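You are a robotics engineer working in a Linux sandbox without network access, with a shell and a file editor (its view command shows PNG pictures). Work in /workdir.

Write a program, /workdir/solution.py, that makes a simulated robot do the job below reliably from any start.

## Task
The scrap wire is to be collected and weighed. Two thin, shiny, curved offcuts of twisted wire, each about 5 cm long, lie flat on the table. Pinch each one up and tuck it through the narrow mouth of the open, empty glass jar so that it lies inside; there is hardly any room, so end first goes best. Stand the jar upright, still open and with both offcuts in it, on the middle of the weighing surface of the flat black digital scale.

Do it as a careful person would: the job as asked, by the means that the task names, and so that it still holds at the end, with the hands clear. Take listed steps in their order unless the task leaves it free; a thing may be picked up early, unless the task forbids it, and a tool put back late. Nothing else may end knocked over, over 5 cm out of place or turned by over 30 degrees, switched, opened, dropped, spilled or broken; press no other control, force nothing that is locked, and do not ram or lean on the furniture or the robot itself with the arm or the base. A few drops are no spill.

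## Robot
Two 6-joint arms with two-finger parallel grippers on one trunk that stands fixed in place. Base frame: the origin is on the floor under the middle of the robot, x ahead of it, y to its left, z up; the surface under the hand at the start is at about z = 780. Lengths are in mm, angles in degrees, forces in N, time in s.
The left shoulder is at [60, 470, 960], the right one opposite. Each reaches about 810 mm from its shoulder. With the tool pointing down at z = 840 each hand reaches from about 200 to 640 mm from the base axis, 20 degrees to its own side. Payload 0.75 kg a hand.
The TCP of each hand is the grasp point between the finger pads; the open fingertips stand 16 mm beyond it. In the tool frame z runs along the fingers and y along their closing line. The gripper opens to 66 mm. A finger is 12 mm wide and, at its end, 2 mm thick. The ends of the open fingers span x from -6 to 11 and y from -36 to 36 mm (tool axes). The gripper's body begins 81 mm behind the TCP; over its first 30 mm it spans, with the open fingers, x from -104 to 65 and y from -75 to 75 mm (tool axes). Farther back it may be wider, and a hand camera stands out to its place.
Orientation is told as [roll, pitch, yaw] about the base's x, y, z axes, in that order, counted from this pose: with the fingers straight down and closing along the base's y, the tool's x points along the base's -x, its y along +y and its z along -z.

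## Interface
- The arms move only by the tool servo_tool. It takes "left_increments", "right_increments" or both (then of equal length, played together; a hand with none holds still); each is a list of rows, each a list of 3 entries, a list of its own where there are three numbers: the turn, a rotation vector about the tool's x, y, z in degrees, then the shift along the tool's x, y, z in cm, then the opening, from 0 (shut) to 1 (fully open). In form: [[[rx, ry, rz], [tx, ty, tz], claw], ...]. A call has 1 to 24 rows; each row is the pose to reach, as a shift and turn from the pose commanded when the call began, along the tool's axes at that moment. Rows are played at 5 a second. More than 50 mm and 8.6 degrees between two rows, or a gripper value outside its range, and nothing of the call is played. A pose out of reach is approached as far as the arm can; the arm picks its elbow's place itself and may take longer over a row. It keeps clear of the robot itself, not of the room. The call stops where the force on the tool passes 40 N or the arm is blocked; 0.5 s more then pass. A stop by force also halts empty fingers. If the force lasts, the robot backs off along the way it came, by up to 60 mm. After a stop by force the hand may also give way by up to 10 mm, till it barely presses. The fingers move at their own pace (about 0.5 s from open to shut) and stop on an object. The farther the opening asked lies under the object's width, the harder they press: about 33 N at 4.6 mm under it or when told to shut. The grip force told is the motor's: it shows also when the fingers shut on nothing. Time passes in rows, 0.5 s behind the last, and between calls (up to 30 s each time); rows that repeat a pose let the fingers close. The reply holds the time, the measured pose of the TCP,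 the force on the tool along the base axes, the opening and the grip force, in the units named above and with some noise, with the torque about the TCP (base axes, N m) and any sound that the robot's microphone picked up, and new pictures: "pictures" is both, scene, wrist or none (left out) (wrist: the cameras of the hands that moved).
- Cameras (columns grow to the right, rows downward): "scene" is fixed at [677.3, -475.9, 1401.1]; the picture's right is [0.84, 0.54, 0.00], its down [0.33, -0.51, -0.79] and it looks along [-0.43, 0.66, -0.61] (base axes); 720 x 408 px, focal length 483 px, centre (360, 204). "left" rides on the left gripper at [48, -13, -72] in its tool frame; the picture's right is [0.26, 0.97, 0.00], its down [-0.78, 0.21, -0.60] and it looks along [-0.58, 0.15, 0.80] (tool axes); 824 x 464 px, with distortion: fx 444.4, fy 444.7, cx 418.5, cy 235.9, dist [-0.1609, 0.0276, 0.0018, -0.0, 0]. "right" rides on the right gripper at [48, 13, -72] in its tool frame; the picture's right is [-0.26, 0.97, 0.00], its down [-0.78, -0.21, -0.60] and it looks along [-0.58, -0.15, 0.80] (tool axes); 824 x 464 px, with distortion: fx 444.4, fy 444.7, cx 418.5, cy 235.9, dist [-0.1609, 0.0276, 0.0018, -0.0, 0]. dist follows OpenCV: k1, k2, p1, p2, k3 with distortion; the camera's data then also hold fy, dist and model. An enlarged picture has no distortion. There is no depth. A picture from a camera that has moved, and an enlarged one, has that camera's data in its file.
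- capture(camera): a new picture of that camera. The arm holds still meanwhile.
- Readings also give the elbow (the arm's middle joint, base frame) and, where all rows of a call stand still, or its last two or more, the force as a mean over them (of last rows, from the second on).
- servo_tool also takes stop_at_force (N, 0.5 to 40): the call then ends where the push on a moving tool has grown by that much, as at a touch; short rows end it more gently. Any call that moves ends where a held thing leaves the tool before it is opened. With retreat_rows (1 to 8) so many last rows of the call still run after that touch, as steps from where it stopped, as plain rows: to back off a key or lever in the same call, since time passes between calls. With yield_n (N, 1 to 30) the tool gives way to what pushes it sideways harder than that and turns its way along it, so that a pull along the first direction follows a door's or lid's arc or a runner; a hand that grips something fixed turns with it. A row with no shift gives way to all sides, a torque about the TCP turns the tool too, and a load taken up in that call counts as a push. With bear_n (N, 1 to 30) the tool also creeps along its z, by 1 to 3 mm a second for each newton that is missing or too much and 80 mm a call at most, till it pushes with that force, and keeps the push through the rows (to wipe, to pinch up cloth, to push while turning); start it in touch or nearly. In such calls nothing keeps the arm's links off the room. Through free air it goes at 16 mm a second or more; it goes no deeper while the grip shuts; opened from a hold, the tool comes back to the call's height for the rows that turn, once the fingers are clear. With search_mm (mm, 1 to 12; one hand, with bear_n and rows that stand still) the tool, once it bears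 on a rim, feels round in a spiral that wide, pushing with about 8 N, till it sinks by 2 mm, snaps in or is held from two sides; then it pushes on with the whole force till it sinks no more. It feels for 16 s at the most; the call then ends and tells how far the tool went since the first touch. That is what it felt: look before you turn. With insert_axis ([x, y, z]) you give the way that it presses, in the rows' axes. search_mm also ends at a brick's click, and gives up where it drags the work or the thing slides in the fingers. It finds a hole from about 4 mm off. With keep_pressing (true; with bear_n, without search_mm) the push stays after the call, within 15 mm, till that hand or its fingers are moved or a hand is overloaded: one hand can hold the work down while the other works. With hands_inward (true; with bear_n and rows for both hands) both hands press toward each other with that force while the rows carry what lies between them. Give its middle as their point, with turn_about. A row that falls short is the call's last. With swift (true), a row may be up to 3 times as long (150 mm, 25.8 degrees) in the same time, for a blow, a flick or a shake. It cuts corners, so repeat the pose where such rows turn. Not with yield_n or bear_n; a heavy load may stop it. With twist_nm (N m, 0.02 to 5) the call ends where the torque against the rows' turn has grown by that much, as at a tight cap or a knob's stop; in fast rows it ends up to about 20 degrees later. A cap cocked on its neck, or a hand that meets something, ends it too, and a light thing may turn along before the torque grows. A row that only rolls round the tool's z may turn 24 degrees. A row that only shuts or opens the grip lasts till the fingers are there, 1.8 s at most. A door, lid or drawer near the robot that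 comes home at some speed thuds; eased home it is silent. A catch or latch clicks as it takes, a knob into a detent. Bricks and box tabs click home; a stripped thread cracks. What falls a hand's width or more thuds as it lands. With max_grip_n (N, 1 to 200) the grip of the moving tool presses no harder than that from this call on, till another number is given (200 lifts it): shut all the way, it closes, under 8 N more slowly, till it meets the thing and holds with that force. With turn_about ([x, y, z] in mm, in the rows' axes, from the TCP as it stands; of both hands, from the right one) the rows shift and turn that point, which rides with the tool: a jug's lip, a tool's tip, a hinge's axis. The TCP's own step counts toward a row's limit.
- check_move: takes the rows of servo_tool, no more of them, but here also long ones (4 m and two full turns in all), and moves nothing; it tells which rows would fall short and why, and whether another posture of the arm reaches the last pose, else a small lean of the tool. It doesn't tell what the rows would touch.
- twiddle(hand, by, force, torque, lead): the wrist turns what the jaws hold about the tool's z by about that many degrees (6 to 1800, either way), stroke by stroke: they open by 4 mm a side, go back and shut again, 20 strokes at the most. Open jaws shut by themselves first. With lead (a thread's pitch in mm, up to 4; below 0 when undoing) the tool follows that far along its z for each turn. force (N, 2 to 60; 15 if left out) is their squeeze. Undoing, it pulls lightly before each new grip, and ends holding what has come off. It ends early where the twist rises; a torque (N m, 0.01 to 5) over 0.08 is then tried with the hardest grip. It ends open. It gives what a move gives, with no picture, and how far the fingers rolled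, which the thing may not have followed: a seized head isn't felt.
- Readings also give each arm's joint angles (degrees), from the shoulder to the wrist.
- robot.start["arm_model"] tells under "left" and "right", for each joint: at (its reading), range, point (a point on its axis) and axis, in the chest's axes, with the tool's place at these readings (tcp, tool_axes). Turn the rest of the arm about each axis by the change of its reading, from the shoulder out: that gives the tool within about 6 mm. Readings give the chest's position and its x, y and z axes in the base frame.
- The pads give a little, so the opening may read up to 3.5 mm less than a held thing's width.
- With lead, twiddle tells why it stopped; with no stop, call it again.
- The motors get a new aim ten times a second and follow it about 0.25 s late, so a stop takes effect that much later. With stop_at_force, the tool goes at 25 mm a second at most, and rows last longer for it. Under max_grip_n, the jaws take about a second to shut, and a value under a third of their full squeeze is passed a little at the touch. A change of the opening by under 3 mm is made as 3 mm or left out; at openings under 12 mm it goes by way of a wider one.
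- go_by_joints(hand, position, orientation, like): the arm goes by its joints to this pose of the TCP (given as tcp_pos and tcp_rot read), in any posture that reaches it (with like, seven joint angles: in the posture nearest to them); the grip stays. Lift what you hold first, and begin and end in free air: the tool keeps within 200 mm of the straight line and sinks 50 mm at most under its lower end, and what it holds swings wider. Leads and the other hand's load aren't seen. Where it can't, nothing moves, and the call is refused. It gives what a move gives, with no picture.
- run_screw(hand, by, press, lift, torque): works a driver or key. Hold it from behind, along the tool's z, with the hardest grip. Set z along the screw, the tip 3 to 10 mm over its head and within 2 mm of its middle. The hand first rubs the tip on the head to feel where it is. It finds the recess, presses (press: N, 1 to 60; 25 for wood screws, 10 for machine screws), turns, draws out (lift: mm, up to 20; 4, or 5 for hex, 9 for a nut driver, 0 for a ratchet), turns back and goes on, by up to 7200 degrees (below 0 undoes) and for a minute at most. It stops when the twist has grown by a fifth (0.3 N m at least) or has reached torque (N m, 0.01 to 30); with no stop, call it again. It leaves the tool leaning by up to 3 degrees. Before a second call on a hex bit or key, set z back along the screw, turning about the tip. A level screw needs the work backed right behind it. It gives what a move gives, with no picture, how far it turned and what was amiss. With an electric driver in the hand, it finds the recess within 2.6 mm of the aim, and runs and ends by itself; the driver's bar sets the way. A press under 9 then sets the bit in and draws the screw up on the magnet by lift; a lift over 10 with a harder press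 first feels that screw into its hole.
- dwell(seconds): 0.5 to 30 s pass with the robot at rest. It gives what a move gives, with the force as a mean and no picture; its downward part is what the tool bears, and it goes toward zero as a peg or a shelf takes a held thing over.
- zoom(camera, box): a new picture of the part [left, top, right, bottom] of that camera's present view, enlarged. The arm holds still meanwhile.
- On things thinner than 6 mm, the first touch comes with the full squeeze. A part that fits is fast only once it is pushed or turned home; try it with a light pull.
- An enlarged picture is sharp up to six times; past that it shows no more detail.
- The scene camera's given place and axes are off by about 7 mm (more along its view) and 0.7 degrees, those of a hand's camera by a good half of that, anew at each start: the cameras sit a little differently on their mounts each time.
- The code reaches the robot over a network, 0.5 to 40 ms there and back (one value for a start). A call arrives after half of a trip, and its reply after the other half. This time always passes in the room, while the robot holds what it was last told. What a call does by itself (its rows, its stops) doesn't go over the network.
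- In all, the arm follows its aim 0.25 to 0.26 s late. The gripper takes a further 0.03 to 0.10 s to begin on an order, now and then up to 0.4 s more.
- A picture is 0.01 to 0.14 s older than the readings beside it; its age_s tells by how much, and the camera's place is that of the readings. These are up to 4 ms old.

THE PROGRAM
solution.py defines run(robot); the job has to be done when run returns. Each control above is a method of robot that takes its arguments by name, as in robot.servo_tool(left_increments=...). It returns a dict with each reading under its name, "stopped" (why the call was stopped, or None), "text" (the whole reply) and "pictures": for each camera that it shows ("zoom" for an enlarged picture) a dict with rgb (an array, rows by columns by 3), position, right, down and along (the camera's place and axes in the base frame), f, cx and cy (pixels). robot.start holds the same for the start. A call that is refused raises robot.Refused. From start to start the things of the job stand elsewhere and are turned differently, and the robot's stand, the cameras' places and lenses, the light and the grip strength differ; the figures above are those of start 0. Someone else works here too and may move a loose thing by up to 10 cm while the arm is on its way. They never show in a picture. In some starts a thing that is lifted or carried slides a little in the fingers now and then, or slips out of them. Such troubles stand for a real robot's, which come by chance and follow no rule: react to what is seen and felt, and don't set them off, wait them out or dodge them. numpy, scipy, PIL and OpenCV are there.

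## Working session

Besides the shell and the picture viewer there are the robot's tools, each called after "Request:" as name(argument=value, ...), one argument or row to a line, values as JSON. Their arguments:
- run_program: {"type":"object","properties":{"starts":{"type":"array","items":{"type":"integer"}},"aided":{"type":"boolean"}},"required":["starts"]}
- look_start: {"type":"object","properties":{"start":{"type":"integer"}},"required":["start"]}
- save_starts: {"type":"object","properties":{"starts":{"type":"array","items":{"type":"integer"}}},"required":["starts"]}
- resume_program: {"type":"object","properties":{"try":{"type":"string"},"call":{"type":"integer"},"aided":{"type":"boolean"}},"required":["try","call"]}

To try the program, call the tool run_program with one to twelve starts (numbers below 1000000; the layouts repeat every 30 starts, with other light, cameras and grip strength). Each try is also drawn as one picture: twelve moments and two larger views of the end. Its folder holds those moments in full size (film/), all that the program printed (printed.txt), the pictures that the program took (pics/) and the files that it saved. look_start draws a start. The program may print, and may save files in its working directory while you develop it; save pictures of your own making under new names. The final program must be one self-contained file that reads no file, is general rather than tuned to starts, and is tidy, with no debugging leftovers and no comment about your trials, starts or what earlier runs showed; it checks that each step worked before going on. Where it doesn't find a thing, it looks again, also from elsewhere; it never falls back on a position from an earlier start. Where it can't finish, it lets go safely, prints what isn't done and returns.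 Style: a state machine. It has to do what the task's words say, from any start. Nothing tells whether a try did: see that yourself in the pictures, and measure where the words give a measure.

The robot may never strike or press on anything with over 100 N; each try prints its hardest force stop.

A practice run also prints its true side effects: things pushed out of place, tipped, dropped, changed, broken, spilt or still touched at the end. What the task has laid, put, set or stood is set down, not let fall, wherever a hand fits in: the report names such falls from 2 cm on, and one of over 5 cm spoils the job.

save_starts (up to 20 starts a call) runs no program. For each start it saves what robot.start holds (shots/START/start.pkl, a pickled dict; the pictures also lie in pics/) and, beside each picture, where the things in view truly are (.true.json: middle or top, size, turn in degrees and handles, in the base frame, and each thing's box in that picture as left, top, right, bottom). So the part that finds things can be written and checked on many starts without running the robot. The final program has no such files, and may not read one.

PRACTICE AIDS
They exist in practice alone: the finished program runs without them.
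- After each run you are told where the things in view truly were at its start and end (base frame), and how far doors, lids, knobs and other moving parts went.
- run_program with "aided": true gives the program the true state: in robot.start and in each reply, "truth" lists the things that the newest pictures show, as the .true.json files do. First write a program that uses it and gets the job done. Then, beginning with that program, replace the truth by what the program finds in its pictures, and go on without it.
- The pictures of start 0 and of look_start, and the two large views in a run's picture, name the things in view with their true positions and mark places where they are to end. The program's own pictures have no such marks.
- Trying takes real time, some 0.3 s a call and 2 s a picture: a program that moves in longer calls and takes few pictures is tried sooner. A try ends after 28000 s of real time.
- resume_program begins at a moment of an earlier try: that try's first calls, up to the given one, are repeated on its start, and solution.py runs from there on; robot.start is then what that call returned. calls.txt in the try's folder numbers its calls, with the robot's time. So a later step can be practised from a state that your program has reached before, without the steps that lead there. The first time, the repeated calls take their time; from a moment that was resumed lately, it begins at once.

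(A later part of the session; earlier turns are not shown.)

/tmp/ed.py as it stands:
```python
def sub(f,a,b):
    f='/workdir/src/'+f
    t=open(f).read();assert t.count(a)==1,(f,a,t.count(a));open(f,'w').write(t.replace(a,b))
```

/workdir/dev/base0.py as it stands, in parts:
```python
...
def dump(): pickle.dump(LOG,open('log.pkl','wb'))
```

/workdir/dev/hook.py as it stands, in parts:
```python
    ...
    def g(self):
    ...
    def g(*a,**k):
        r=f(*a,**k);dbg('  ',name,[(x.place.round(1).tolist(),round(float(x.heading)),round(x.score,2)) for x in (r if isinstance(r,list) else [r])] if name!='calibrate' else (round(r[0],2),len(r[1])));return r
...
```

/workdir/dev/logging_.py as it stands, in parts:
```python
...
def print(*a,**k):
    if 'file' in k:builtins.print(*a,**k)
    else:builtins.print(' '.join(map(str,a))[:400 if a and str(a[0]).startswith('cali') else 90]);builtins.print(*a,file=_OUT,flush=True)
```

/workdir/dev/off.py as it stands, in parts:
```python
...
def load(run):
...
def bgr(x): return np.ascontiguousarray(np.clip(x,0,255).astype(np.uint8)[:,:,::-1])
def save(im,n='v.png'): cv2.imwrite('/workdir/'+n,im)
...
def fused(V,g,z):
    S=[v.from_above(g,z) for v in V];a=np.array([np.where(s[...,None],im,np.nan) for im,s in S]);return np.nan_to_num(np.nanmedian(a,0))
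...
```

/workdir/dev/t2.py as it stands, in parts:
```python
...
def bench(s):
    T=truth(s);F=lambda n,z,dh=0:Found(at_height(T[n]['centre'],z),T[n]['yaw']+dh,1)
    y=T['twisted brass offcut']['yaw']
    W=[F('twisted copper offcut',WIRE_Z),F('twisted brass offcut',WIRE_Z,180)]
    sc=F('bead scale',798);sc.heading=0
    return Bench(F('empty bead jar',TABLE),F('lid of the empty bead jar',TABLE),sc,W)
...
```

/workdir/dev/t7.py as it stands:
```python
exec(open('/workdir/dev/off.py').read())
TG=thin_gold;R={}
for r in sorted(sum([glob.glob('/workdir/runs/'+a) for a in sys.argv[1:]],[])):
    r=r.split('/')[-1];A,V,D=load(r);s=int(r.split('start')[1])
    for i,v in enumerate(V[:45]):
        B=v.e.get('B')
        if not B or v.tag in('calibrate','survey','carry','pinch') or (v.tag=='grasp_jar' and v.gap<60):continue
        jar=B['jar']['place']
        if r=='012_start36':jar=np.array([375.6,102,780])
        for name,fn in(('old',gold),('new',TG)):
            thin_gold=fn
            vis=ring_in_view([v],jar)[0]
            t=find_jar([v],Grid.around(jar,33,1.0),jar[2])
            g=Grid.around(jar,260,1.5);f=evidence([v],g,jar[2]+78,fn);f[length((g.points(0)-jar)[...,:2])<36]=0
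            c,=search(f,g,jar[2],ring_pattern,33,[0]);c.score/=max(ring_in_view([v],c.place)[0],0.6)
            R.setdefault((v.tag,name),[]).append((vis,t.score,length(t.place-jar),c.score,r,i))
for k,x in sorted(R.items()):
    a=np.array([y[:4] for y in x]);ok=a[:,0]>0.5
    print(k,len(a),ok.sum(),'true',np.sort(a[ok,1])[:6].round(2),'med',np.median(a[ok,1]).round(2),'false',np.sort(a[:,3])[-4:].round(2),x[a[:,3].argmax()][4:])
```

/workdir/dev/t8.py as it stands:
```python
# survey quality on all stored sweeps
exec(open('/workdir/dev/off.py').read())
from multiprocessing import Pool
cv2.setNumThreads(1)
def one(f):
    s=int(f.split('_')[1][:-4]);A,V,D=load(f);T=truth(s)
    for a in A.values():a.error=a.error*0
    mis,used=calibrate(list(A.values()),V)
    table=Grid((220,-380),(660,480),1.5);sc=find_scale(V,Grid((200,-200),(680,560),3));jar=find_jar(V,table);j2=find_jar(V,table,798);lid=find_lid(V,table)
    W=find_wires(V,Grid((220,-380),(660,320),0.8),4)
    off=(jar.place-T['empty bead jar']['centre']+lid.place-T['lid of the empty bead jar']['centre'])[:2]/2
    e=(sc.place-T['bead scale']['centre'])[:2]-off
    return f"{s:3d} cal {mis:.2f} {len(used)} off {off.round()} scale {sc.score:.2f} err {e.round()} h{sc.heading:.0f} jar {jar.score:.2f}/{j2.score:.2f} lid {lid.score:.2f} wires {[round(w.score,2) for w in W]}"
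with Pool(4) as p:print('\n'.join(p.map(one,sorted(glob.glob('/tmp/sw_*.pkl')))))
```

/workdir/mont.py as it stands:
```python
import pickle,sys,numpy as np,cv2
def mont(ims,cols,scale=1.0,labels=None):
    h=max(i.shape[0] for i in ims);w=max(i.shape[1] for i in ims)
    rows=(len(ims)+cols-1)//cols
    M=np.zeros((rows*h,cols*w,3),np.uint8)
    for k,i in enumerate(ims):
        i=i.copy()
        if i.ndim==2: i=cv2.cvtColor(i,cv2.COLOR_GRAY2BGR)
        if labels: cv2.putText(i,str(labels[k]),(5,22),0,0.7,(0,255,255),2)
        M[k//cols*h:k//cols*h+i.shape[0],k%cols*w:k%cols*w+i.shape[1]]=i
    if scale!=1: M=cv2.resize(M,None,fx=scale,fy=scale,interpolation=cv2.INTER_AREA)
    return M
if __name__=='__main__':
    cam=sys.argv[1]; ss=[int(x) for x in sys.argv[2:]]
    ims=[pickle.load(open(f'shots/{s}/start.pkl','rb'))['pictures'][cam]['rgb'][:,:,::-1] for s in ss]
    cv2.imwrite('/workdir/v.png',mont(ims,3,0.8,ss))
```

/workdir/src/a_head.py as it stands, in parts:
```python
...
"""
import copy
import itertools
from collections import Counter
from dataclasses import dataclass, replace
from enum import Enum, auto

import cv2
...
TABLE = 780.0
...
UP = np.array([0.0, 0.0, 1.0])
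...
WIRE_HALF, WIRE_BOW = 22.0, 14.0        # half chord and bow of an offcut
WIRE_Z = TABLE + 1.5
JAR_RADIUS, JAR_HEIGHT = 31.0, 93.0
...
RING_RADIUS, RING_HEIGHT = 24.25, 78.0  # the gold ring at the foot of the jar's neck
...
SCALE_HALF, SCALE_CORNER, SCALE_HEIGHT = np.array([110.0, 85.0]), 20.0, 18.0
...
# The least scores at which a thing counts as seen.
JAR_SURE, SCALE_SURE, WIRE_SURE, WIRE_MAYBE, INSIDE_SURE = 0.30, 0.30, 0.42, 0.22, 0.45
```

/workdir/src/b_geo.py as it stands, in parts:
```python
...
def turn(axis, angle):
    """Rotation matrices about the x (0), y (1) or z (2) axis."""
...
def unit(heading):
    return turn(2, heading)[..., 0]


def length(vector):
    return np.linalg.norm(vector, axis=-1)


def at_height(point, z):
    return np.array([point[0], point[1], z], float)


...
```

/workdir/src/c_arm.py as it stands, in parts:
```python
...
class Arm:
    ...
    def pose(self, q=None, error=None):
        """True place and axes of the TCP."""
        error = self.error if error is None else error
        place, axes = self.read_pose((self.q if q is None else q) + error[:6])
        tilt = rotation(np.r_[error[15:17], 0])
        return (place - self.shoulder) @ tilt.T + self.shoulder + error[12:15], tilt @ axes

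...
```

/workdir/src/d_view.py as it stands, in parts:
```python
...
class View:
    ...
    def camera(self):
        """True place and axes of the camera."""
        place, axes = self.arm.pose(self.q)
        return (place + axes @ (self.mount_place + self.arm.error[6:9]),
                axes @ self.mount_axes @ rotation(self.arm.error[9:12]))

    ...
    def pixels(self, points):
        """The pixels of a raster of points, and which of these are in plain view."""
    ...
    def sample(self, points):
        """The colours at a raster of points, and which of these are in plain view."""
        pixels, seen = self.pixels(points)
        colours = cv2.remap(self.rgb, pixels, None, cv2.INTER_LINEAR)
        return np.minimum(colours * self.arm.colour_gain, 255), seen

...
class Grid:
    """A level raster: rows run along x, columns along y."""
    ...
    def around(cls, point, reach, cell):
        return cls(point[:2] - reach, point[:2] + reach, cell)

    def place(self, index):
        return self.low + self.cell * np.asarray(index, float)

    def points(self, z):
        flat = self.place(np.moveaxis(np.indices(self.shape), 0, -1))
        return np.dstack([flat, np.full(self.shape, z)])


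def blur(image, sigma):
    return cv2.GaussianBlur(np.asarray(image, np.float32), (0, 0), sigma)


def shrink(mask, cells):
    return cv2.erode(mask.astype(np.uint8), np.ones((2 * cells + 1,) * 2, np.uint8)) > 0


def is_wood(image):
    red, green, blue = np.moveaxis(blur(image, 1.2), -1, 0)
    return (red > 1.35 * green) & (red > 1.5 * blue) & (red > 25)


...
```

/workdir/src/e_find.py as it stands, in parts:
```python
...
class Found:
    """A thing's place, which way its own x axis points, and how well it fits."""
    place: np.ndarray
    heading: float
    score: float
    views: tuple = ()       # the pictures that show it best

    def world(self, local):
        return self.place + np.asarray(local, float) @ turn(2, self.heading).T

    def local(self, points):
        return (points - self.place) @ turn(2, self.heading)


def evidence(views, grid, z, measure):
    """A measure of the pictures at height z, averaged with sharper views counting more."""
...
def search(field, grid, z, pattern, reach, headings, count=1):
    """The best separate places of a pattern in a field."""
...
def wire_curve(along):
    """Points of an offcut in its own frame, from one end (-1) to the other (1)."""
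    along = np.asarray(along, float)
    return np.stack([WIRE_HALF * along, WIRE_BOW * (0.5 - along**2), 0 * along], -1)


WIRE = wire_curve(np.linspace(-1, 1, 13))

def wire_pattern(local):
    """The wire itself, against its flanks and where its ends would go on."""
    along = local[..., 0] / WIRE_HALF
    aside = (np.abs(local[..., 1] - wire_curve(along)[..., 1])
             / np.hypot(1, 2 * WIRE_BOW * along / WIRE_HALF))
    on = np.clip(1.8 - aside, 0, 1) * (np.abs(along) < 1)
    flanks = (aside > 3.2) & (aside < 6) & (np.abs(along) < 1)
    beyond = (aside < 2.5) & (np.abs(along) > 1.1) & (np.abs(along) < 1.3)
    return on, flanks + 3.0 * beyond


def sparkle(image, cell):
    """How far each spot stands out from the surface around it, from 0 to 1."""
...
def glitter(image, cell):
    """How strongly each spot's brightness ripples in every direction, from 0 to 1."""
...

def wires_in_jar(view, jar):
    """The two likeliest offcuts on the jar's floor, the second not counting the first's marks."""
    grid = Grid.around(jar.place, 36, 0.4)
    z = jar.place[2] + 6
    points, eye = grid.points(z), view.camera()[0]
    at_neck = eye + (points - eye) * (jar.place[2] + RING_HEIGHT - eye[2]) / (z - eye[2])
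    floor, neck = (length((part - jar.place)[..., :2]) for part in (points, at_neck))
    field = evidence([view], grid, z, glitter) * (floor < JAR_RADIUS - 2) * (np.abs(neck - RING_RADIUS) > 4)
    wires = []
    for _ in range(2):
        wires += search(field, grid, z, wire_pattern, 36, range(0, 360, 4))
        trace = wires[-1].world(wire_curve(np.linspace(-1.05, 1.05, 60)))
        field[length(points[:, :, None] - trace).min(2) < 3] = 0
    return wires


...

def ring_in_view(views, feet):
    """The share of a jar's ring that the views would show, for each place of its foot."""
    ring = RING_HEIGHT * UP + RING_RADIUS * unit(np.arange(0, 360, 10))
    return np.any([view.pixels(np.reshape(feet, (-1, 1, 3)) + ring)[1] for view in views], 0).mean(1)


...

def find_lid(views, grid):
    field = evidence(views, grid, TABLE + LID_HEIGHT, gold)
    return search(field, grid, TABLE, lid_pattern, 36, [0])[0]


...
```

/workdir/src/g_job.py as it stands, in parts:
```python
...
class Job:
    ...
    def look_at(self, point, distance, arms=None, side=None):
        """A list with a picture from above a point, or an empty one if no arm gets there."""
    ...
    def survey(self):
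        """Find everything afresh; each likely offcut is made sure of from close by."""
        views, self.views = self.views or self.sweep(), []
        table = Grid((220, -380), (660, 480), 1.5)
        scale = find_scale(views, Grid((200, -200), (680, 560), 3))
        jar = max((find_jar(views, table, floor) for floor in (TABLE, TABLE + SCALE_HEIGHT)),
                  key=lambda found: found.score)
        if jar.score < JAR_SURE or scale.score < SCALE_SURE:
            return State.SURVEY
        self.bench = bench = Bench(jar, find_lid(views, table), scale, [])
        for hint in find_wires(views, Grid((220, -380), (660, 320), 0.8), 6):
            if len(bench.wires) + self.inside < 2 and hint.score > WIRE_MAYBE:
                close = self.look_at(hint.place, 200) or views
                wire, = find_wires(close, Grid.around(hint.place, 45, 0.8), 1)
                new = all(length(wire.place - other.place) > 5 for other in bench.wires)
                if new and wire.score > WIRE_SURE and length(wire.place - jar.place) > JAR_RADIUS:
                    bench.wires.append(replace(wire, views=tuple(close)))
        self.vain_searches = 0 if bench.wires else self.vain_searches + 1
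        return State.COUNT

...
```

View /workdir/v.png

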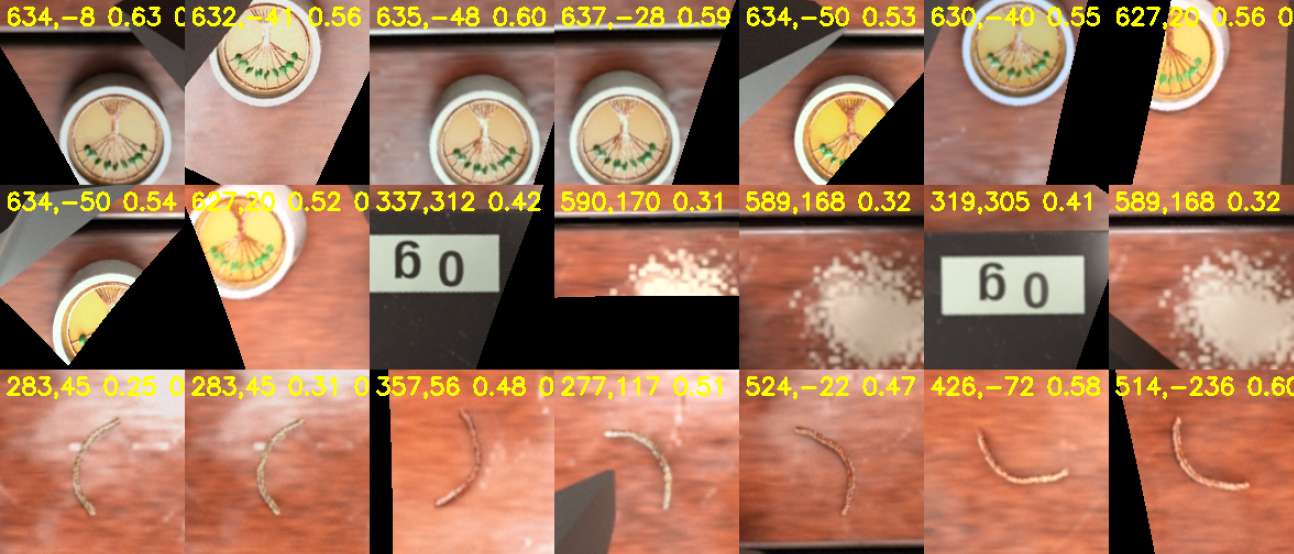

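```bash
cd /workdir && cat > dev/ew2.py <<'EOF'
def plain(image,cell,tau=0.03,r=3):
    ground=np.log(cv2.medianBlur(image.astype(np.uint8), int(4.5 / cell) * 2 + 1)+25.)
    edge=np.hypot(*np.gradient(blur(ground,1/cell),cell,axis=(0,1))).mean(2)
    edge=cv2.dilate(edge,np.ones((int(r/cell)*2+1,)*2,np.uint8))
    return 1/(1+(edge/tau)**4)
def c0(i,c):return (sparkle(i,c)+glitter(i,c))/2
def c1(i,c):return c0(i,c)*plain(i,c,0.04)
def c2(i,c):return np.maximum(sparkle(i,c),glitter(i,c))*plain(i,c,0.04)
def c3(i,c):return np.maximum(sparkle(i,c),glitter(i,c))*plain(i,c,0.06)
def c4(i,c):return glitter(i,c)*plain(i,c,0.06)
def c5(i,c):return c0(i,c)*plain(i,c,0.06)
def c6(i,c):return np.maximum(sparkle(i,c),glitter(i,c))
M=dict(mean=c0,mx=c6,mean_p4=c1,mean_p6=c5,max_p4=c2,max_p6=c3,gl_p6=c4)
X=[x for k,x in enumerate(X) if x['dist']<330 or k%4==0]
EOF
time python dev/ew.py
```

```text
close 71 3
  mean         true [0.45 0.46 0.6  0.67] [0.7  0.79] false 0.41 0.43 [0.39 0.41 0.43]
  mx           true [0.5  0.51 0.71 0.72] [0.73 0.8 ] false 0.55 0.55 [0.48 0.55 0.55]
  mean_p4      true [0.25 0.25 0.26 0.27] [0.34 0.55] false 0.3 0.32 [0.12 0.3  0.33]
  mean_p6      true [0.37 0.39 0.4  0.41] [0.5  0.69] false 0.36 0.38 [0.22 0.36 0.38]
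  max_p4       true [0.26 0.27 0.28 0.28] [0.34 0.58] false 0.38 0.48 [0.16 0.38 0.51]
  max_p6       true [0.39 0.41 0.44 0.45] [0.5  0.71] false 0.46 0.55 [0.27 0.46 0.57]
  gl_p6        true [0.45 0.46 0.49 0.52] [0.59 0.76] false 0.43 0.55 [0.27 0.43 0.58]
mid 103 23
  mean         true [0.28 0.36 0.46 0.5 ] [0.53 0.71] false 0.37 0.41 [0.41 0.45 0.45]
  mx           true [0.32 0.44 0.57 0.59] [0.62 0.75] false 0.44 0.53 [0.53 0.55 0.56]
  mean_p4      true [0.08 0.2  0.21 0.22] [0.3  0.49] false 0.15 0.31 [0.32 0.33 0.37]
  mean_p6      true [0.23 0.24 0.31 0.32] [0.45 0.64] false 0.21 0.35 [0.35 0.39 0.41]
  max_p4       true [0.11 0.22 0.22 0.24] [0.32 0.53] false 0.18 0.41 [0.42 0.42 0.44]
  max_p6       true [0.27 0.27 0.32 0.36] [0.48 0.67] false 0.27 0.47 [0.47 0.47 0.48]
  gl_p6        true [0.22 0.26 0.26 0.3 ] [0.37 0.66] false 0.26 0.47 [0.48 0.48 0.49]
far 168 107
  mean         true [0.17 0.18 0.2  0.22] [0.37 0.58] false 0.3 0.4 [0.45 0.54 0.65]
  mx           true [0.27 0.28 0.29 0.3 ] [0.49 0.68] false 0.42 0.53 [0.63 0.63 0.7 ]
  mean_p4      true [0.06 0.07 0.08 0.09] [0.15 0.38] false 0.13 0.3 [0.35 0.37 0.38]
  mean_p6      true [0.14 0.16 0.16 0.17] [0.24 0.49] false 0.17 0.34 [0.39 0.45 0.47]
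  max_p4       true [0.1  0.11 0.11 0.11] [0.2  0.43] false 0.18 0.36 [0.43 0.44 0.44]
  max_p6       true [0.17 0.19 0.2  0.22] [0.31 0.58] false 0.24 0.44 [0.5  0.52 0.55]
  gl_p6        true [0.04 0.05 0.05 0.08] [0.19 0.51] false 0.16 0.4 [0.49 0.49 0.5 ]
real	0m42.796s
user	1m23.277s
sys	0m0.239s
```

```bash
cd /workdir && cat > dev/ew3.py <<'EOF'
exec(open('/workdir/dev/off.py').read())
from multiprocessing import Pool
cv2.setNumThreads(1)
X=pickle.load(open('/tmp/wires.pkl','rb'));X=[x for k,x in enumerate(X) if x['dist']<330 or k%3==0]
def one(x):
    im=x['im'].astype(np.float32);seen=x['seen'];im[~seen]=np.median(im[seen],0);g=Grid.around(x['place'],42,0.5);out=[]
    sp,gl=sparkle(im,0.5),glitter(im,0.5);sh=shrink(seen,2)
    for f in((sp+gl)/2,np.maximum(sp,gl)):
        f=np.float32(f*sh)
        hs=x['heading']+np.arange(-4,5,4) if x['lab'] else range(0,360,20)
        w,=search(f,g,0,wire_pattern,36,hs)
        P=g.points(0);d=length(P[:,:,None]-w.world(wire_curve(np.linspace(-1,1,25)))).min(2);band=(d>4)&(d<12)&sh
        L=w.local(P);inner=L[...,1]<wire_curve(L[...,0]/WIRE_HALF)[...,1]
        out+=[w.score,f[band].mean(),max(f[band&inner].mean(),f[band&~inner].mean())]
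    return out
with Pool(4) as p:S=np.nan_to_num(np.array(p.map(one,X)))
lab=np.array([x['lab'] for x in X]);dist=np.array([x['dist'] for x in X])
for name,sel in(('close',dist<235),('mid',(dist>=235)&(dist<330)),('far',dist>=330)):
    print(name,(sel&lab).sum(),(sel&~lab).sum())
    for n,v in dict(mean=S[:,0],mean_c=S[:,0]-S[:,1],mean_cs=S[:,0]-S[:,2],mx=S[:,3],mx_c=S[:,3]-S[:,4],mx_cs=S[:,3]-S[:,5]).items():
        t=np.sort(v[sel&lab]);f=np.sort(v[sel&~lab])
        print(f'  {n:12s} true',t[:4].round(2),np.percentile(t,[10,50]).round(2),'false',np.median(f).round(2),np.percentile(f,90).round(2),f[-3:].round(2))
EOF
time python dev/ew3.py
```

```text
close 71 3
  mean         true [0.45 0.46 0.6  0.67] [0.7  0.79] false 0.41 0.43 [0.39 0.41 0.43]
  mean_c       true [0.36 0.38 0.54 0.6 ] [0.63 0.71] false 0.14 0.15 [0.09 0.14 0.15]
  mean_cs      true [0.36 0.38 0.54 0.6 ] [0.61 0.7 ] false 0.07 0.13 [0.05 0.07 0.15]
  mx           true [0.5  0.51 0.71 0.72] [0.73 0.8 ] false 0.55 0.55 [0.48 0.55 0.55]
  mx_c         true [0.36 0.37 0.58 0.59] [0.61 0.67] false 0.13 0.21 [0.07 0.13 0.23]
  mx_cs        true [0.36 0.36 0.55 0.56] [0.58 0.66] false 0.05 0.1 [-0.04  0.05  0.12]
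mid 103 23
  mean         true [0.28 0.36 0.46 0.5 ] [0.53 0.71] false 0.37 0.41 [0.41 0.45 0.45]
  mean_c       true [0.11 0.32 0.4  0.43] [0.46 0.64] false 0.16 0.2 [0.2  0.2  0.23]
  mean_cs      true [0.07 0.32 0.39 0.42] [0.46 0.63] false 0.1 0.17 [0.17 0.17 0.2 ]
  mx           true [0.32 0.44 0.57 0.59] [0.62 0.75] false 0.44 0.53 [0.53 0.55 0.56]
  mx_c         true [0.11 0.36 0.44 0.46] [0.52 0.63] false 0.17 0.21 [0.22 0.27 0.27]
  mx_cs        true [0.06 0.35 0.43 0.43] [0.52 0.62] false 0.09 0.15 [0.15 0.15 0.16]
far 217 147
  mean         true [0.21 0.22 0.22 0.23] [0.36 0.61] false 0.31 0.41 [0.47 0.54 0.57]
  mean_c       true [0.12 0.14 0.14 0.17] [0.31 0.55] false 0.18 0.26 [0.33 0.43 0.45]
  mean_cs      true [0.09 0.1  0.12 0.13] [0.29 0.55] false 0.15 0.23 [0.29 0.29 0.32]
  mx           true [0.3  0.31 0.34 0.35] [0.47 0.7 ] false 0.43 0.54 [0.63 0.68 0.75]
  mx_c         true [0.13 0.16 0.16 0.19] [0.38 0.6 ] false 0.22 0.36 [0.52 0.56 0.57]
  mx_cs        true [0.08 0.12 0.12 0.17] [0.37 0.58] false 0.16 0.32 [0.42 0.42 0.43]
real	0m18.101s
user	0m30.701s
sys	0m4.668s
```

```bash
cd /workdir && python - <<'EOF'
exec(open('/tmp/ed.py').read())
t=open('/workdir/src/e_find.py').read()
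a=t.index('def wire_pattern');b=t.index('def wires_in_jar')
new='''def wire_coordinates(local):
    """How far along an offcut points lie, and how many mm to one side of it."""
    along = local[..., 0] / WIRE_HALF
    return along, (local[..., 1] - wire_curve(along)[..., 1]) / np.hypot(1, 2 * WIRE_BOW * along / WIRE_HALF)


def wire_pattern(local):
    """The wire itself, against its flanks and where its ends would go on."""
    along, aside = np.abs(wire_coordinates(local))
    on = np.clip(1.8 - aside, 0, 1) * (along < 1)
    flanks = (aside > 3.2) & (aside < 6) & (along < 1)
    beyond = (aside < 2.5) & (along > 1.1) & (along < 1.3)
    return on, flanks + 3.0 * beyond


def sparkle(image, cell):
    """How far each spot stands out from the surface around it, from 0 to 1."""
    ground = cv2.medianBlur(image.astype(np.uint8), int(4.5 / cell) * 2 + 1)
    odd = blur(np.abs(np.log((image + 25) / (ground + 25.0))).mean(2), 0.7 / cell)
    return odd**2 / (odd**2 + (0.03 + 1.5 * blur(np.minimum(odd, 0.1), 6 / cell))**2)


def glitter(image, cell):
    """How strongly each spot's brightness ripples in every direction, from 0 to 1."""
    shade = blur(np.log(image.mean(2) + 25), 0.25 / cell)
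    along_x, along_y = np.gradient(shade, cell)
    xx, yy, xy = (blur(part, 0.9 / cell) for part in (along_x**2, along_y**2, along_x * along_y))
    ripple = (xx + yy) / 2 - np.hypot((xx - yy) / 2, xy)
    return ripple**2 / (ripple**2 + 0.04**4)


def wire_likeness(image, cell):
    """Sparkle and glitter together, but not in the cracks between boards."""
    crack = blur(image[..., 0], 0.7 / cell) < 0.45 * blur(image[..., 0], 10 / cell)
    return (sparkle(image, cell) + glitter(image, cell)) / 2 * shrink(~crack, int(2.5 / cell))


def find_wires(views, grid, count):
    """The likeliest offcuts on the table, best first; clutter to either side counts against one."""
    field = evidence(views, grid, WIRE_Z, wire_likeness)
    wires = []
    for rough in search(field, grid, WIRE_Z, wire_pattern, 36, range(0, 360, 8), count):
        near = Grid.around(rough.place, 42, 0.5)
        field = evidence(views, near, WIRE_Z, wire_likeness)
        wire, = search(field, near, WIRE_Z, wire_pattern, 36, rough.heading + np.arange(-8, 9, 2))
        along, aside = wire_coordinates(wire.local(near.points(WIRE_Z)))
        sides = [(np.abs(along) < 1) & (np.abs(aside - middle) < 4) for middle in (-8, 8)]
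        wire.score -= max(field[side].sum() / (side.sum() + 1) for side in sides)
        wires.append(wire)
    return sorted(wires, key=lambda wire: -wire.score)


'''
open('/workdir/src/e_find.py','w').write(t[:a]+new+t[b:])
EOF
sed -i 's/W=find_wires(V,Grid((220,-380),(660,320),0.8),4)/W=find_wires(V,Grid((220,-380),(660,320),0.8),6);tr=[np.array(T[k]["centre"]) for k in T if "offcut" in k];lab=["*" if min([length((w.place-t)[:2]) for t in tr]+[99])<16 else "" for w in W]/; s/wires {\[round(w.score,2) for w in W\]}/wires {" ".join(f"{w.score:.2f}{l}" for w,l in zip(W,lab))}/' dev/t8.py; python - <<'EOF'
t=open('/workdir/dev/t8.py').read()
t=t.replace('''wires {" ".join(f"{w.score:.2f}{l}" for w,l in zip(W,lab))}"''','''wires "+" ".join(f"{w.score:.2f}{l}" for w,l in zip(W,lab))''')
open('/workdir/dev/t8.py','w').write(t)
EOF
python dev/t8.py | sed 's/cal.*wires//' | paste - - | column -t
```

```text
bash: column: command not found
```

```bash
cd /workdir && python dev/t8.py > /tmp/t8.txt; sed 's/cal.*wires//' /tmp/t8.txt | paste - -; cat > dev/t16.py <<'EOF'
# scores of the close look and of the approach looks on logged runs
exec(open('/workdir/dev/off.py').read())
from multiprocessing import Pool
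cv2.setNumThreads(1)
def one(r):
    A,V,D=load(r);out=[]
    for i,v in enumerate(V[:60]):
        B=v.e.get('B')
        if B and v.tag=='approach' and V[i-1].tag=='approach' and B['wires']:
            tcp=v.arm.pose(v.q)[0];w=min((Found(**w) for w in B['wires']),key=lambda w:length(w.place-tcp))
            close=[u for u in V[14:i] if u.tag=='survey' and length(u.camera()[0]-w.place)<215 and length((u.camera()[0]-w.place)[:2])<20][-1:]
            s,=find_wires(close+[V[i-1],v],Grid.around(w.place,45,0.8),1);s2,=find_wires([V[i-1],v],Grid.around(w.place,45,0.8),1)
            out.append(f'{s.score:.2f}({s2.score:.2f}) d{length(s.world(WIRE)-w.world(WIRE)).max():.1f}')
    return r+'  '+'  '.join(out)
runs=sorted(x.split('/')[-1] for a in sys.argv[1:] for x in glob.glob('/workdir/runs/'+a))
with Pool(4) as p:print('\n'.join(p.map(one,runs)))
EOF
python dev/t16.py '013*' '014*'
```

```text
  0  0.54* 0.51* 0.21 -0.02 -0.09 -0.15	  1  0.67* 0.64* 0.20* 0.17 0.09 0.01
103  0.63* 0.60* 0.20 0.17* -0.04 -0.10	104  0.63* 0.55* 0.24 0.20 0.15* 0.10
106  0.65* 0.58* 0.21 0.14 0.06 -0.02	108  0.45* 0.35* 0.13 0.09 0.07 0.04
109  0.63* 0.58* 0.18 0.13 0.07 0.05	110  0.47* 0.47* 0.17 0.03 -0.03 -0.04
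112  0.54* 0.46* 0.20 0.13 -0.03 -0.06	113  0.61* 0.52* 0.23 0.21 0.19 0.16
114  0.43* 0.35* 0.13 0.12 0.12 0.11	115  0.54* 0.48* 0.19 0.16 0.06 0.00
116  0.45* 0.39* 0.06 -0.04 -0.05 -0.05	  2  0.50* 0.44* 0.19 0.12 0.10 0.06
  3  0.60* 0.55* 0.22 0.20 0.18 0.14	 33  0.66* 0.57* 0.24 0.22 0.21 0.15*
 36  0.51* 0.49* 0.14 -0.00 -0.01 -0.06	 37  0.61* 0.59* 0.14 0.06 -0.05 -0.14
 39  0.53* 0.52* 0.19 0.18 0.14 -0.07	 42  0.64* 0.57* 0.21 0.14 0.06 -0.01
 45  0.57* 0.46* 0.22* 0.20 0.02 -0.06	  5  0.56* 0.51* 0.21* 0.18* 0.16 0.14
 51  0.62* 0.60* 0.17 0.08 -0.04 -0.11	 57  0.56* 0.53* 0.11 0.05 -0.11 -0.13
  6  0.60* 0.56* 0.20 0.17 0.15 0.04	 63  0.61* 0.58* 0.22 0.20 0.14 0.04
 66  0.62* 0.61* 0.25 0.15 0.13* 0.12	 70  0.54* 0.47* 0.21 0.14 -0.05 -0.09
 75  0.66* 0.62* 0.25* 0.24 0.18 0.07	  8  0.59* 0.59* 0.25 0.13 0.08 -0.18
 81  0.56* 0.47* 0.17* -0.05 -0.13 -0.13	 87  0.64* 0.54* 0.24 0.21 0.20 -0.02
  9  0.61* 0.52* 0.23 0.22 0.21 0.13	 94  0.70* 0.64* 0.23 0.23 0.18 0.02
013_start39  0.63(0.56) d1.1  0.65(0.62) d1.4  0.69(0.68) d0.3
013_start63  0.64(0.63) d0.4  0.63(0.62) d0.1  0.68(0.68) d0.2
013_start66  
013_start70  
013_start75  0.73(0.71) d0.3  0.75(0.76) d0.4
013_start81  0.69(0.67) d0.9  0.75(0.58) d0.4  0.72(0.71) d1.2
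013_start87  0.74(0.76) d0.8  0.66(0.67) d0.3  0.58(0.56) d0.9
014_start103  0.68(0.67) d0.4  0.74(0.72) d1.3
014_start104  0.68(0.68) d0.3  0.67(0.59) d0.3  0.60(0.57) d1.0
014_start106  0.73(0.73) d0.4  0.71(0.71) d0.2
014_start108  0.57(0.56) d0.7  0.63(0.66) d0.5
014_start109  0.62(0.63) d0.2  0.61(0.63) d0.1
014_start110  0.65(0.63) d0.2  0.66(0.65) d0.1
014_start112  0.71(0.70) d0.4  0.72(0.71) d0.8
014_start113  0.75(0.75) d0.3  0.71(0.71) d0.4
014_start114  0.60(0.65) d0.7
014_start115  
014_start116  0.61(0.61) d1.0  0.67(0.68) d1.0
014_start94  0.73(0.71) d0.3  0.66(0.65) d0.4
```

```bash
cd /workdir && python - <<'EOF'
exec(open('/tmp/ed.py').read())
sub('a_head.py','0.30, 0.30, 0.42, 0.22, 0.45','0.26, 0.30, 0.28, 0.12, 0.45')
sub('g_job.py','''        for hint in find_wires(views, Grid((220, -380), (660, 320), 0.8), 6):
            if len(bench.wires) + self.inside < 2 and hint.score > WIRE_MAYBE:
                close = self.look_at(hint.place, 200) or views
''','''        side = 137.5 * self.sweeps if self.vain_searches else None
        for hint in find_wires(views, Grid((220, -380), (660, 320), 0.8), 6):
            if len(bench.wires) + self.inside < 2 and hint.score > WIRE_MAYBE:
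                close = self.look_at(hint.place, 200, side=side) or self.look_at(hint.place, 200) or views
''')
EOF
sed -i "s/for name,fn in(('old',gold),('new',TG)):/for name,fn in(('new',TG),):/" dev/t7.py; python dev/t7.py '013_start39' '013_start7[5]' '013_start8*' '014_start10*' '014_start11[0346]'; for r in 106 110; do ./lg.sh 014_start$r 1 | grep -B7 -A3 BLOCKED | cut -c1-190; done
```

```text
('aim', 'new') 22 22 true [0.42 0.47 0.47 0.5  0.5  0.53] med 0.59 false [0.09 0.1  0.11 0.13] ('014_start109', 27)
('approach', 'new') 56 6 true [0.28 0.46 0.56 0.69 0.69 0.78] med 0.62 false [0.12 0.14 0.22 0.25] ('014_start116', 17)
('check_scale', 'new') 9 1 true [0.45] med 0.45 false [0.04 0.05 0.06 0.13] ('014_start113', 32)
('count', 'new') 62 58 true [0.38 0.42 0.44 0.44 0.46 0.46] med 0.64 false [0.12 0.13 0.13 0.16] ('014_start108', 22)
('grasp_jar', 'new') 11 11 true [0.54 0.56 0.56 0.59 0.66 0.67] med 0.67 false [0.05 0.05 0.06 0.08] ('014_start110', 29)
('inspect', 'new') 8 8 true [0.46 0.48 0.52 0.52 0.54 0.6 ] med 0.53 false [0.06 0.06 0.09 0.1 ] ('014_start113', 35)
('tuck', 'new') 21 21 true [0.46 0.47 0.49 0.49 0.49 0.49] med 0.62 false [0.1  0.1  0.11 0.12] ('014_start106', 26)
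  look 24 right approach
   find_wires [([401.2, -145.5, 781.5], 138, 0.67)]
== pinch inside 1
    r 2 tcp [ 413.  -156.1  805.6] q [33.8 41.1 79.6 18.8 70.5 49.3] lead [ 0.2 -0.2 -0.9 -0.2 -0.   0.1] gap 18.1 F [-14. -10.   3.] t 138.0
    r 2 tcp [ 410.9 -156.3  806. ] q [33.9 41.2 79.4 18.8 71.1 49.7] lead [ 0.1 -0.2 -0.8 -0.1  0.2  0.2] gap 18.1 F [-16. -12.   2.] t 139.0
    r 6 tcp [ 411.  -157.2  796.4] q [33.9 41.9 80.2 18.9 69.4 49. ] lead [ 0.1  0.6 -0.1 -0.2 -0.6 -0.1] gap 18.3 F [-1. -4. 14.] t 140.7
    r 1 tcp [ 411.1 -157.1  796.3] q [33.8 41.8 80.3 19.  69.3 49. ] lead [ 0.1  0.2 -0.2 -0.3 -0.3 -0.1] gap 18.7 F [ 6.  2. 13.] t 141.5
  BLOCKED stopped in row 1 (right hand): the force on the tool passed its limit at 42 N (the readings are from after the stop); the commanded pose is now the measured one | 
    r 4 tcp [ 410.7 -159.7  796.6] q [33.7 41.7 80.4 18.7 69.6 49.4] lead [0. 0. 0. 0. 0. 0.] gap 1.7 F [3. 2. 2.] t 142.3
Trouble in PINCH: stopped in row 1 (right hand): the force on the tool passed its limit at 42 N (the readings are from after the stop); the commanded pose is now the measured one
== recover inside 1
    r 6 tcp [418.5 -85.4 809.6] q [  47.8   32.4   96.8   -8.8   26.5 -156.6] lead [-0.1 -0.1 -0.3 -0.5  0.1  0.7] gap 34.0 F [2. 2. 6.] t 147.7
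  look 24 right approach
   find_wires [([425.8, -72.5, 781.5], 246, 0.64)]
== pinch inside 1
    r 2 tcp [419.5 -87.3 801.9] q [  47.3   33.3   96.8   -6.9   25.7 -159.5] lead [-0.1 -0.3 -0.3 -0.1 -0.1 -0.2] gap 18.0 F [-3. -2.  5.] t 148.8
    r 5 tcp [420.6 -86.3 795.4] q [  47.4   34.2   96.9   -8.2   24.4 -158.4] lead [-0.2  0.6 -0.2 -0.4 -0.6  0.2] gap 18.0 F [-7. -6. 16.] t 150.3
    r 1 tcp [420.7 -86.2 795.4] q [  47.4   34.2   96.8   -8.2   24.4 -158.4] lead [-0.1  0.2 -0.2 -0.3 -0.5  0.2] gap 17.8 F [-4. -3. 10.] t 151.2
  BLOCKED stopped in row 1 (right hand): the force on the tool passed its limit at 40 N (the readings are from after the stop); the commanded pose is now the measured one | 
    r 4 tcp [421.6 -84.8 796.5] q [  47.4   34.2   96.8   -8.3   24.  -158.8] lead [0. 0. 0. 0. 0. 0.] gap 1.6 F [-5. -4. -1.] t 152.0
Trouble in PINCH: stopped in row 1 (right hand): the force on the tool passed its limit at 40 N (the readings are from after the stop); the commanded pose is now the measured one
== recover inside 1
```

```bash
cd /workdir && python - <<'EOF'
exec(open('/workdir/dev/off.py').read())
A,V,D=load('014_start94');D['views']=D['views'][:14]+D['views'][31:59];pickle.dump(D,open('/tmp/ly_94.pkl','wb'))
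print(A['left'].limits)
W=V[31:45];g=Grid.around(np.array([376.,49,0]),100,0.8)
ims=[];L=[]
for i,v in enumerate(W):
    im,se=v.sample(g.points(811))
    if se[90:160,90:160].mean()>0.7:ims.append(bgr(im));L.append(str(i))
ims=ims[:7]
ims+=[bgr(fused(W,g,811)),bgr(np.dstack([255*evidence(W,g,830,thin_gold)]*3)),bgr(np.dstack([255*evidence(W,g,811,thin_gold)]*3))];L=L[:7]+['fused','gold830','gold811']
save(mont(ims,5,1,L))
EOF
grep -n "carry\|left the" runs/014_start94/calls.txt | head; sed -n 88,112p runs/014_start94/calls.txt | cut -c1-110
```

```text
[[-175.  175.]
 [-104.   70.]
 [   2.  178.]
 [-175.  175.]
 [-105.  126.]
 [-175.  175.]]
88 156.1 s capture
89 160.4 s servo_tool
90 160.5 s capture
91 161.4 s servo_tool
92 162.4 s servo_tool
93 163.3 s servo_tool
94 165.1 s servo_tool
95 165.8 s servo_tool
96 167.3 s servo_tool
97 168.9 s servo_tool
98 171.0 s servo_tool
99 171.8 s servo_tool
100 173.3 s servo_tool
101 178.2 s servo_tool
102 179.0 s go_by_joints
103 184.3 s servo_tool
104 185.9 s servo_tool
105 185.9 s capture
106 189.1 s servo_tool
107 189.1 s capture
108 191.1 s servo_tool
109 191.1 s capture
110 193.0 s servo_tool
111 193.1 s capture
112 195.0 s servo_tool
```

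View /workdir/v.png

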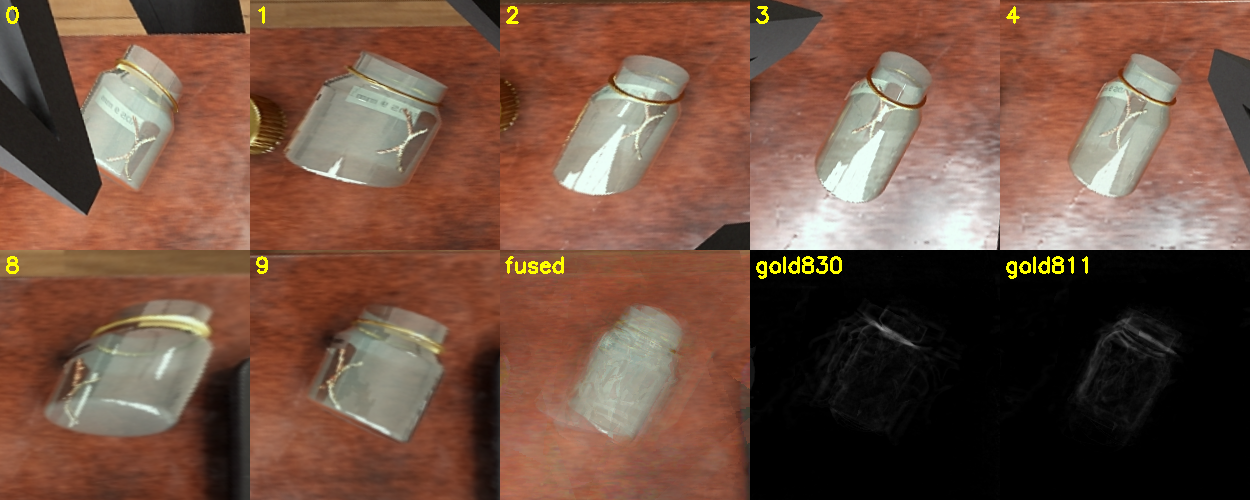

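```bash
cd /workdir && cp -r src /tmp/src_v2 && python - <<'EOF'
exec(open('/tmp/ed.py').read())
sub('a_head.py','import copy\nimport itertools\nfrom collections import Counter\n','import copy\nimport functools\nimport itertools\nfrom collections import Counter\nfrom contextlib import suppress\n')
sub('a_head.py','''JAR_SURE, SCALE_SURE, WIRE_SURE, WIRE_MAYBE, INSIDE_SURE = 0.26, 0.30, 0.28, 0.12, 0.45''','''JAR_SURE, FALLEN_SURE, SCALE_SURE = 0.26, 0.12, 0.30
WIRE_SURE, WIRE_MAYBE, INSIDE_SURE = 0.28, 0.12, 0.45''')
sub('e_find.py','''    views: tuple = ()       # the pictures that show it best

    def world(self, local):
        return self.place + np.asarray(local, float) @ turn(2, self.heading).T

    def local(self, points):
        return (points - self.place) @ turn(2, self.heading)
''','''    tilt: float = 0.0       # how far it has tipped over towards its heading
    views: tuple = ()       # the pictures that show it best

    @property
    def axes(self):
        return turn(2, self.heading) @ turn(1, self.tilt)

    def world(self, local):
        return self.place + np.asarray(local, float) @ self.axes.T

    def local(self, points):
        return (points - self.place) @ self.axes
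''')
sub('e_find.py','''def ring_in_view(views, feet):
    """The share of a jar's ring that the views would show, for each place of its foot."""
    ring = RING_HEIGHT * UP + RING_RADIUS * unit(np.arange(0, 360, 10))
    return np.any([view.pixels(np.reshape(feet, (-1, 1, 3)) + ring)[1] for view in views], 0).mean(1)
''','''RING = RING_HEIGHT * UP + RING_RADIUS * unit(np.arange(0, 360, 10))


def ring_in_view(views, feet):
    """The share of an upright jar's ring that the views would show, for each place of its foot."""
    return np.any([view.pixels(np.reshape(feet, (-1, 1, 3)) + RING)[1] for view in views], 0).mean(1)
''')
sub('e_find.py','''def find_lid(views, grid):''','''def milky(image, cell):
    """How much each spot looks like the jar's glass: paler than its surroundings, and not wood."""
    green = image[..., 1] + 5
    return np.clip(green / blur(green, 30 / cell) - 0.4, 0, 1) * ~is_wood(image)


def fit_fallen_jar(views, grid, floors, tilts, headings):
    """The best fit of the ring and the glass of a jar that has tipped in one of these ways."""
    @functools.cache
    def layer(level, measure):
        return evidence(views, grid, 3.0 * level, measure)

    def mean_over(points, measure):
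        return sum(np.roll(layer(round(z / 3), measure), (round(-x / grid.cell), round(-y / grid.cell)), (0, 1))
                   for x, y, z in points) / len(points)

    fits = []
    for floor, tilt, heading in itertools.product(floors, tilts, headings):
        jar = Found((floor + heel(tilt)) * UP, heading, 0.0, tilt)
        score = mean_over(jar.world(RING), thin_gold) * mean_over(jar.world([[0, 0, 25], [0, 0, 50]]), milky)
        foot = at_height(grid.place(np.unravel_index(score.argmax(), score.shape)), jar.place[2])
        fits.append(replace(jar, place=foot, score=float(score.max())))
    return max(fits, key=lambda jar: jar.score)


def heel(tilt):
    """How far the middle of a tipped jar's foot is over what it rests on."""
    return JAR_RADIUS * np.sin(np.radians(tilt))


def refit_fallen_jar(views, jar):
    tilts = [90] if jar.tilt == 90 else jar.tilt + np.arange(-6, 7, 3)
    return fit_fallen_jar(views, Grid.around(jar.world(40 * UP), 80, 0.8), [jar.place[2] - heel(jar.tilt)],
                          tilts, jar.heading + np.arange(-9, 10, 3))


def find_fallen_jar(views, grid):
    """The jar lying on the table or the scale, or leaning on the scale's edge."""
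    rough = fit_fallen_jar(views, grid, (TABLE, TABLE + SCALE_HEIGHT), (18, 30, 42, 90), range(0, 360, 15))
    return refit_fallen_jar(views, rough)


def find_lid(views, grid):''')
EOF
cat > dev/t17.py <<'EOF'
exec(open('/workdir/dev/off.py').read())
import time
A,V,D=load('/tmp/ly_94.pkl');G=Grid((220,-380),(660,480),2)
for W in(V[14:28],V[28:42]):
    t=time.time();j=find_fallen_jar(W,G);print(j.place,j.heading,j.tilt,j.score,j.world(46*UP),time.time()-t)
print([round(refit_fallen_jar([v],j).score,2) for v in W],[(refit_fallen_jar([v],j).world(78*UP)-j.world(78*UP))[:2].round().tolist() for v in W])
for s in(94,116,115,36):
    A,V,D=load(f'/tmp/sw_{s}.pkl');j=find_fallen_jar(V,G);print(s,j.place,j.heading,j.tilt,j.score,fit_fallen_jar(V,G,(780,798),[90],range(0,360,15)).score)
EOF
python dev/t17.py
```

```text
[411.75898385  26.         811.        ] 150 90 0.2566393315792084 [371.92181527  49.         811.        ] 7.272893905639648
[414.15898385  29.2        811.        ] 153 90 0.2671476900577545 [373.17268374  50.08356299 811.        ] 7.4907941818237305
[0.14, 0.33, 0.25, 0.28, 0.19, 0.43, 0.03, 0.0, 0.24, 0.15, 0.09, 0.27, 0.0, 0.28] [[-1.0, -0.0], [5.0, 11.0], [-1.0, -1.0], [1.0, 2.0], [-0.0, 1.0], [-0.0, -0.0], [-117.0, -18.0], [-109.0, -51.0], [2.0, -6.0], [0.0, 1.0], [24.0, -16.0], [1.0, 7.0], [-109.0, -51.0], [0.0, 1.0]]
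94 [470.4         25.96067977 788.0233904 ] 90 15 0.31418535113334656 0.1278100460767746
116 [520.21966011   4.49533731 786.44526242] 237 12 0.16941410303115845 0.11399568617343903
115 [441.60082066   0.33949983 786.44526242] 114 12 0.26287421584129333 0.11652607470750809
36 [391.66050017 103.60082066 786.44526242] 189 12 0.3302507996559143 0.13371355831623077
```

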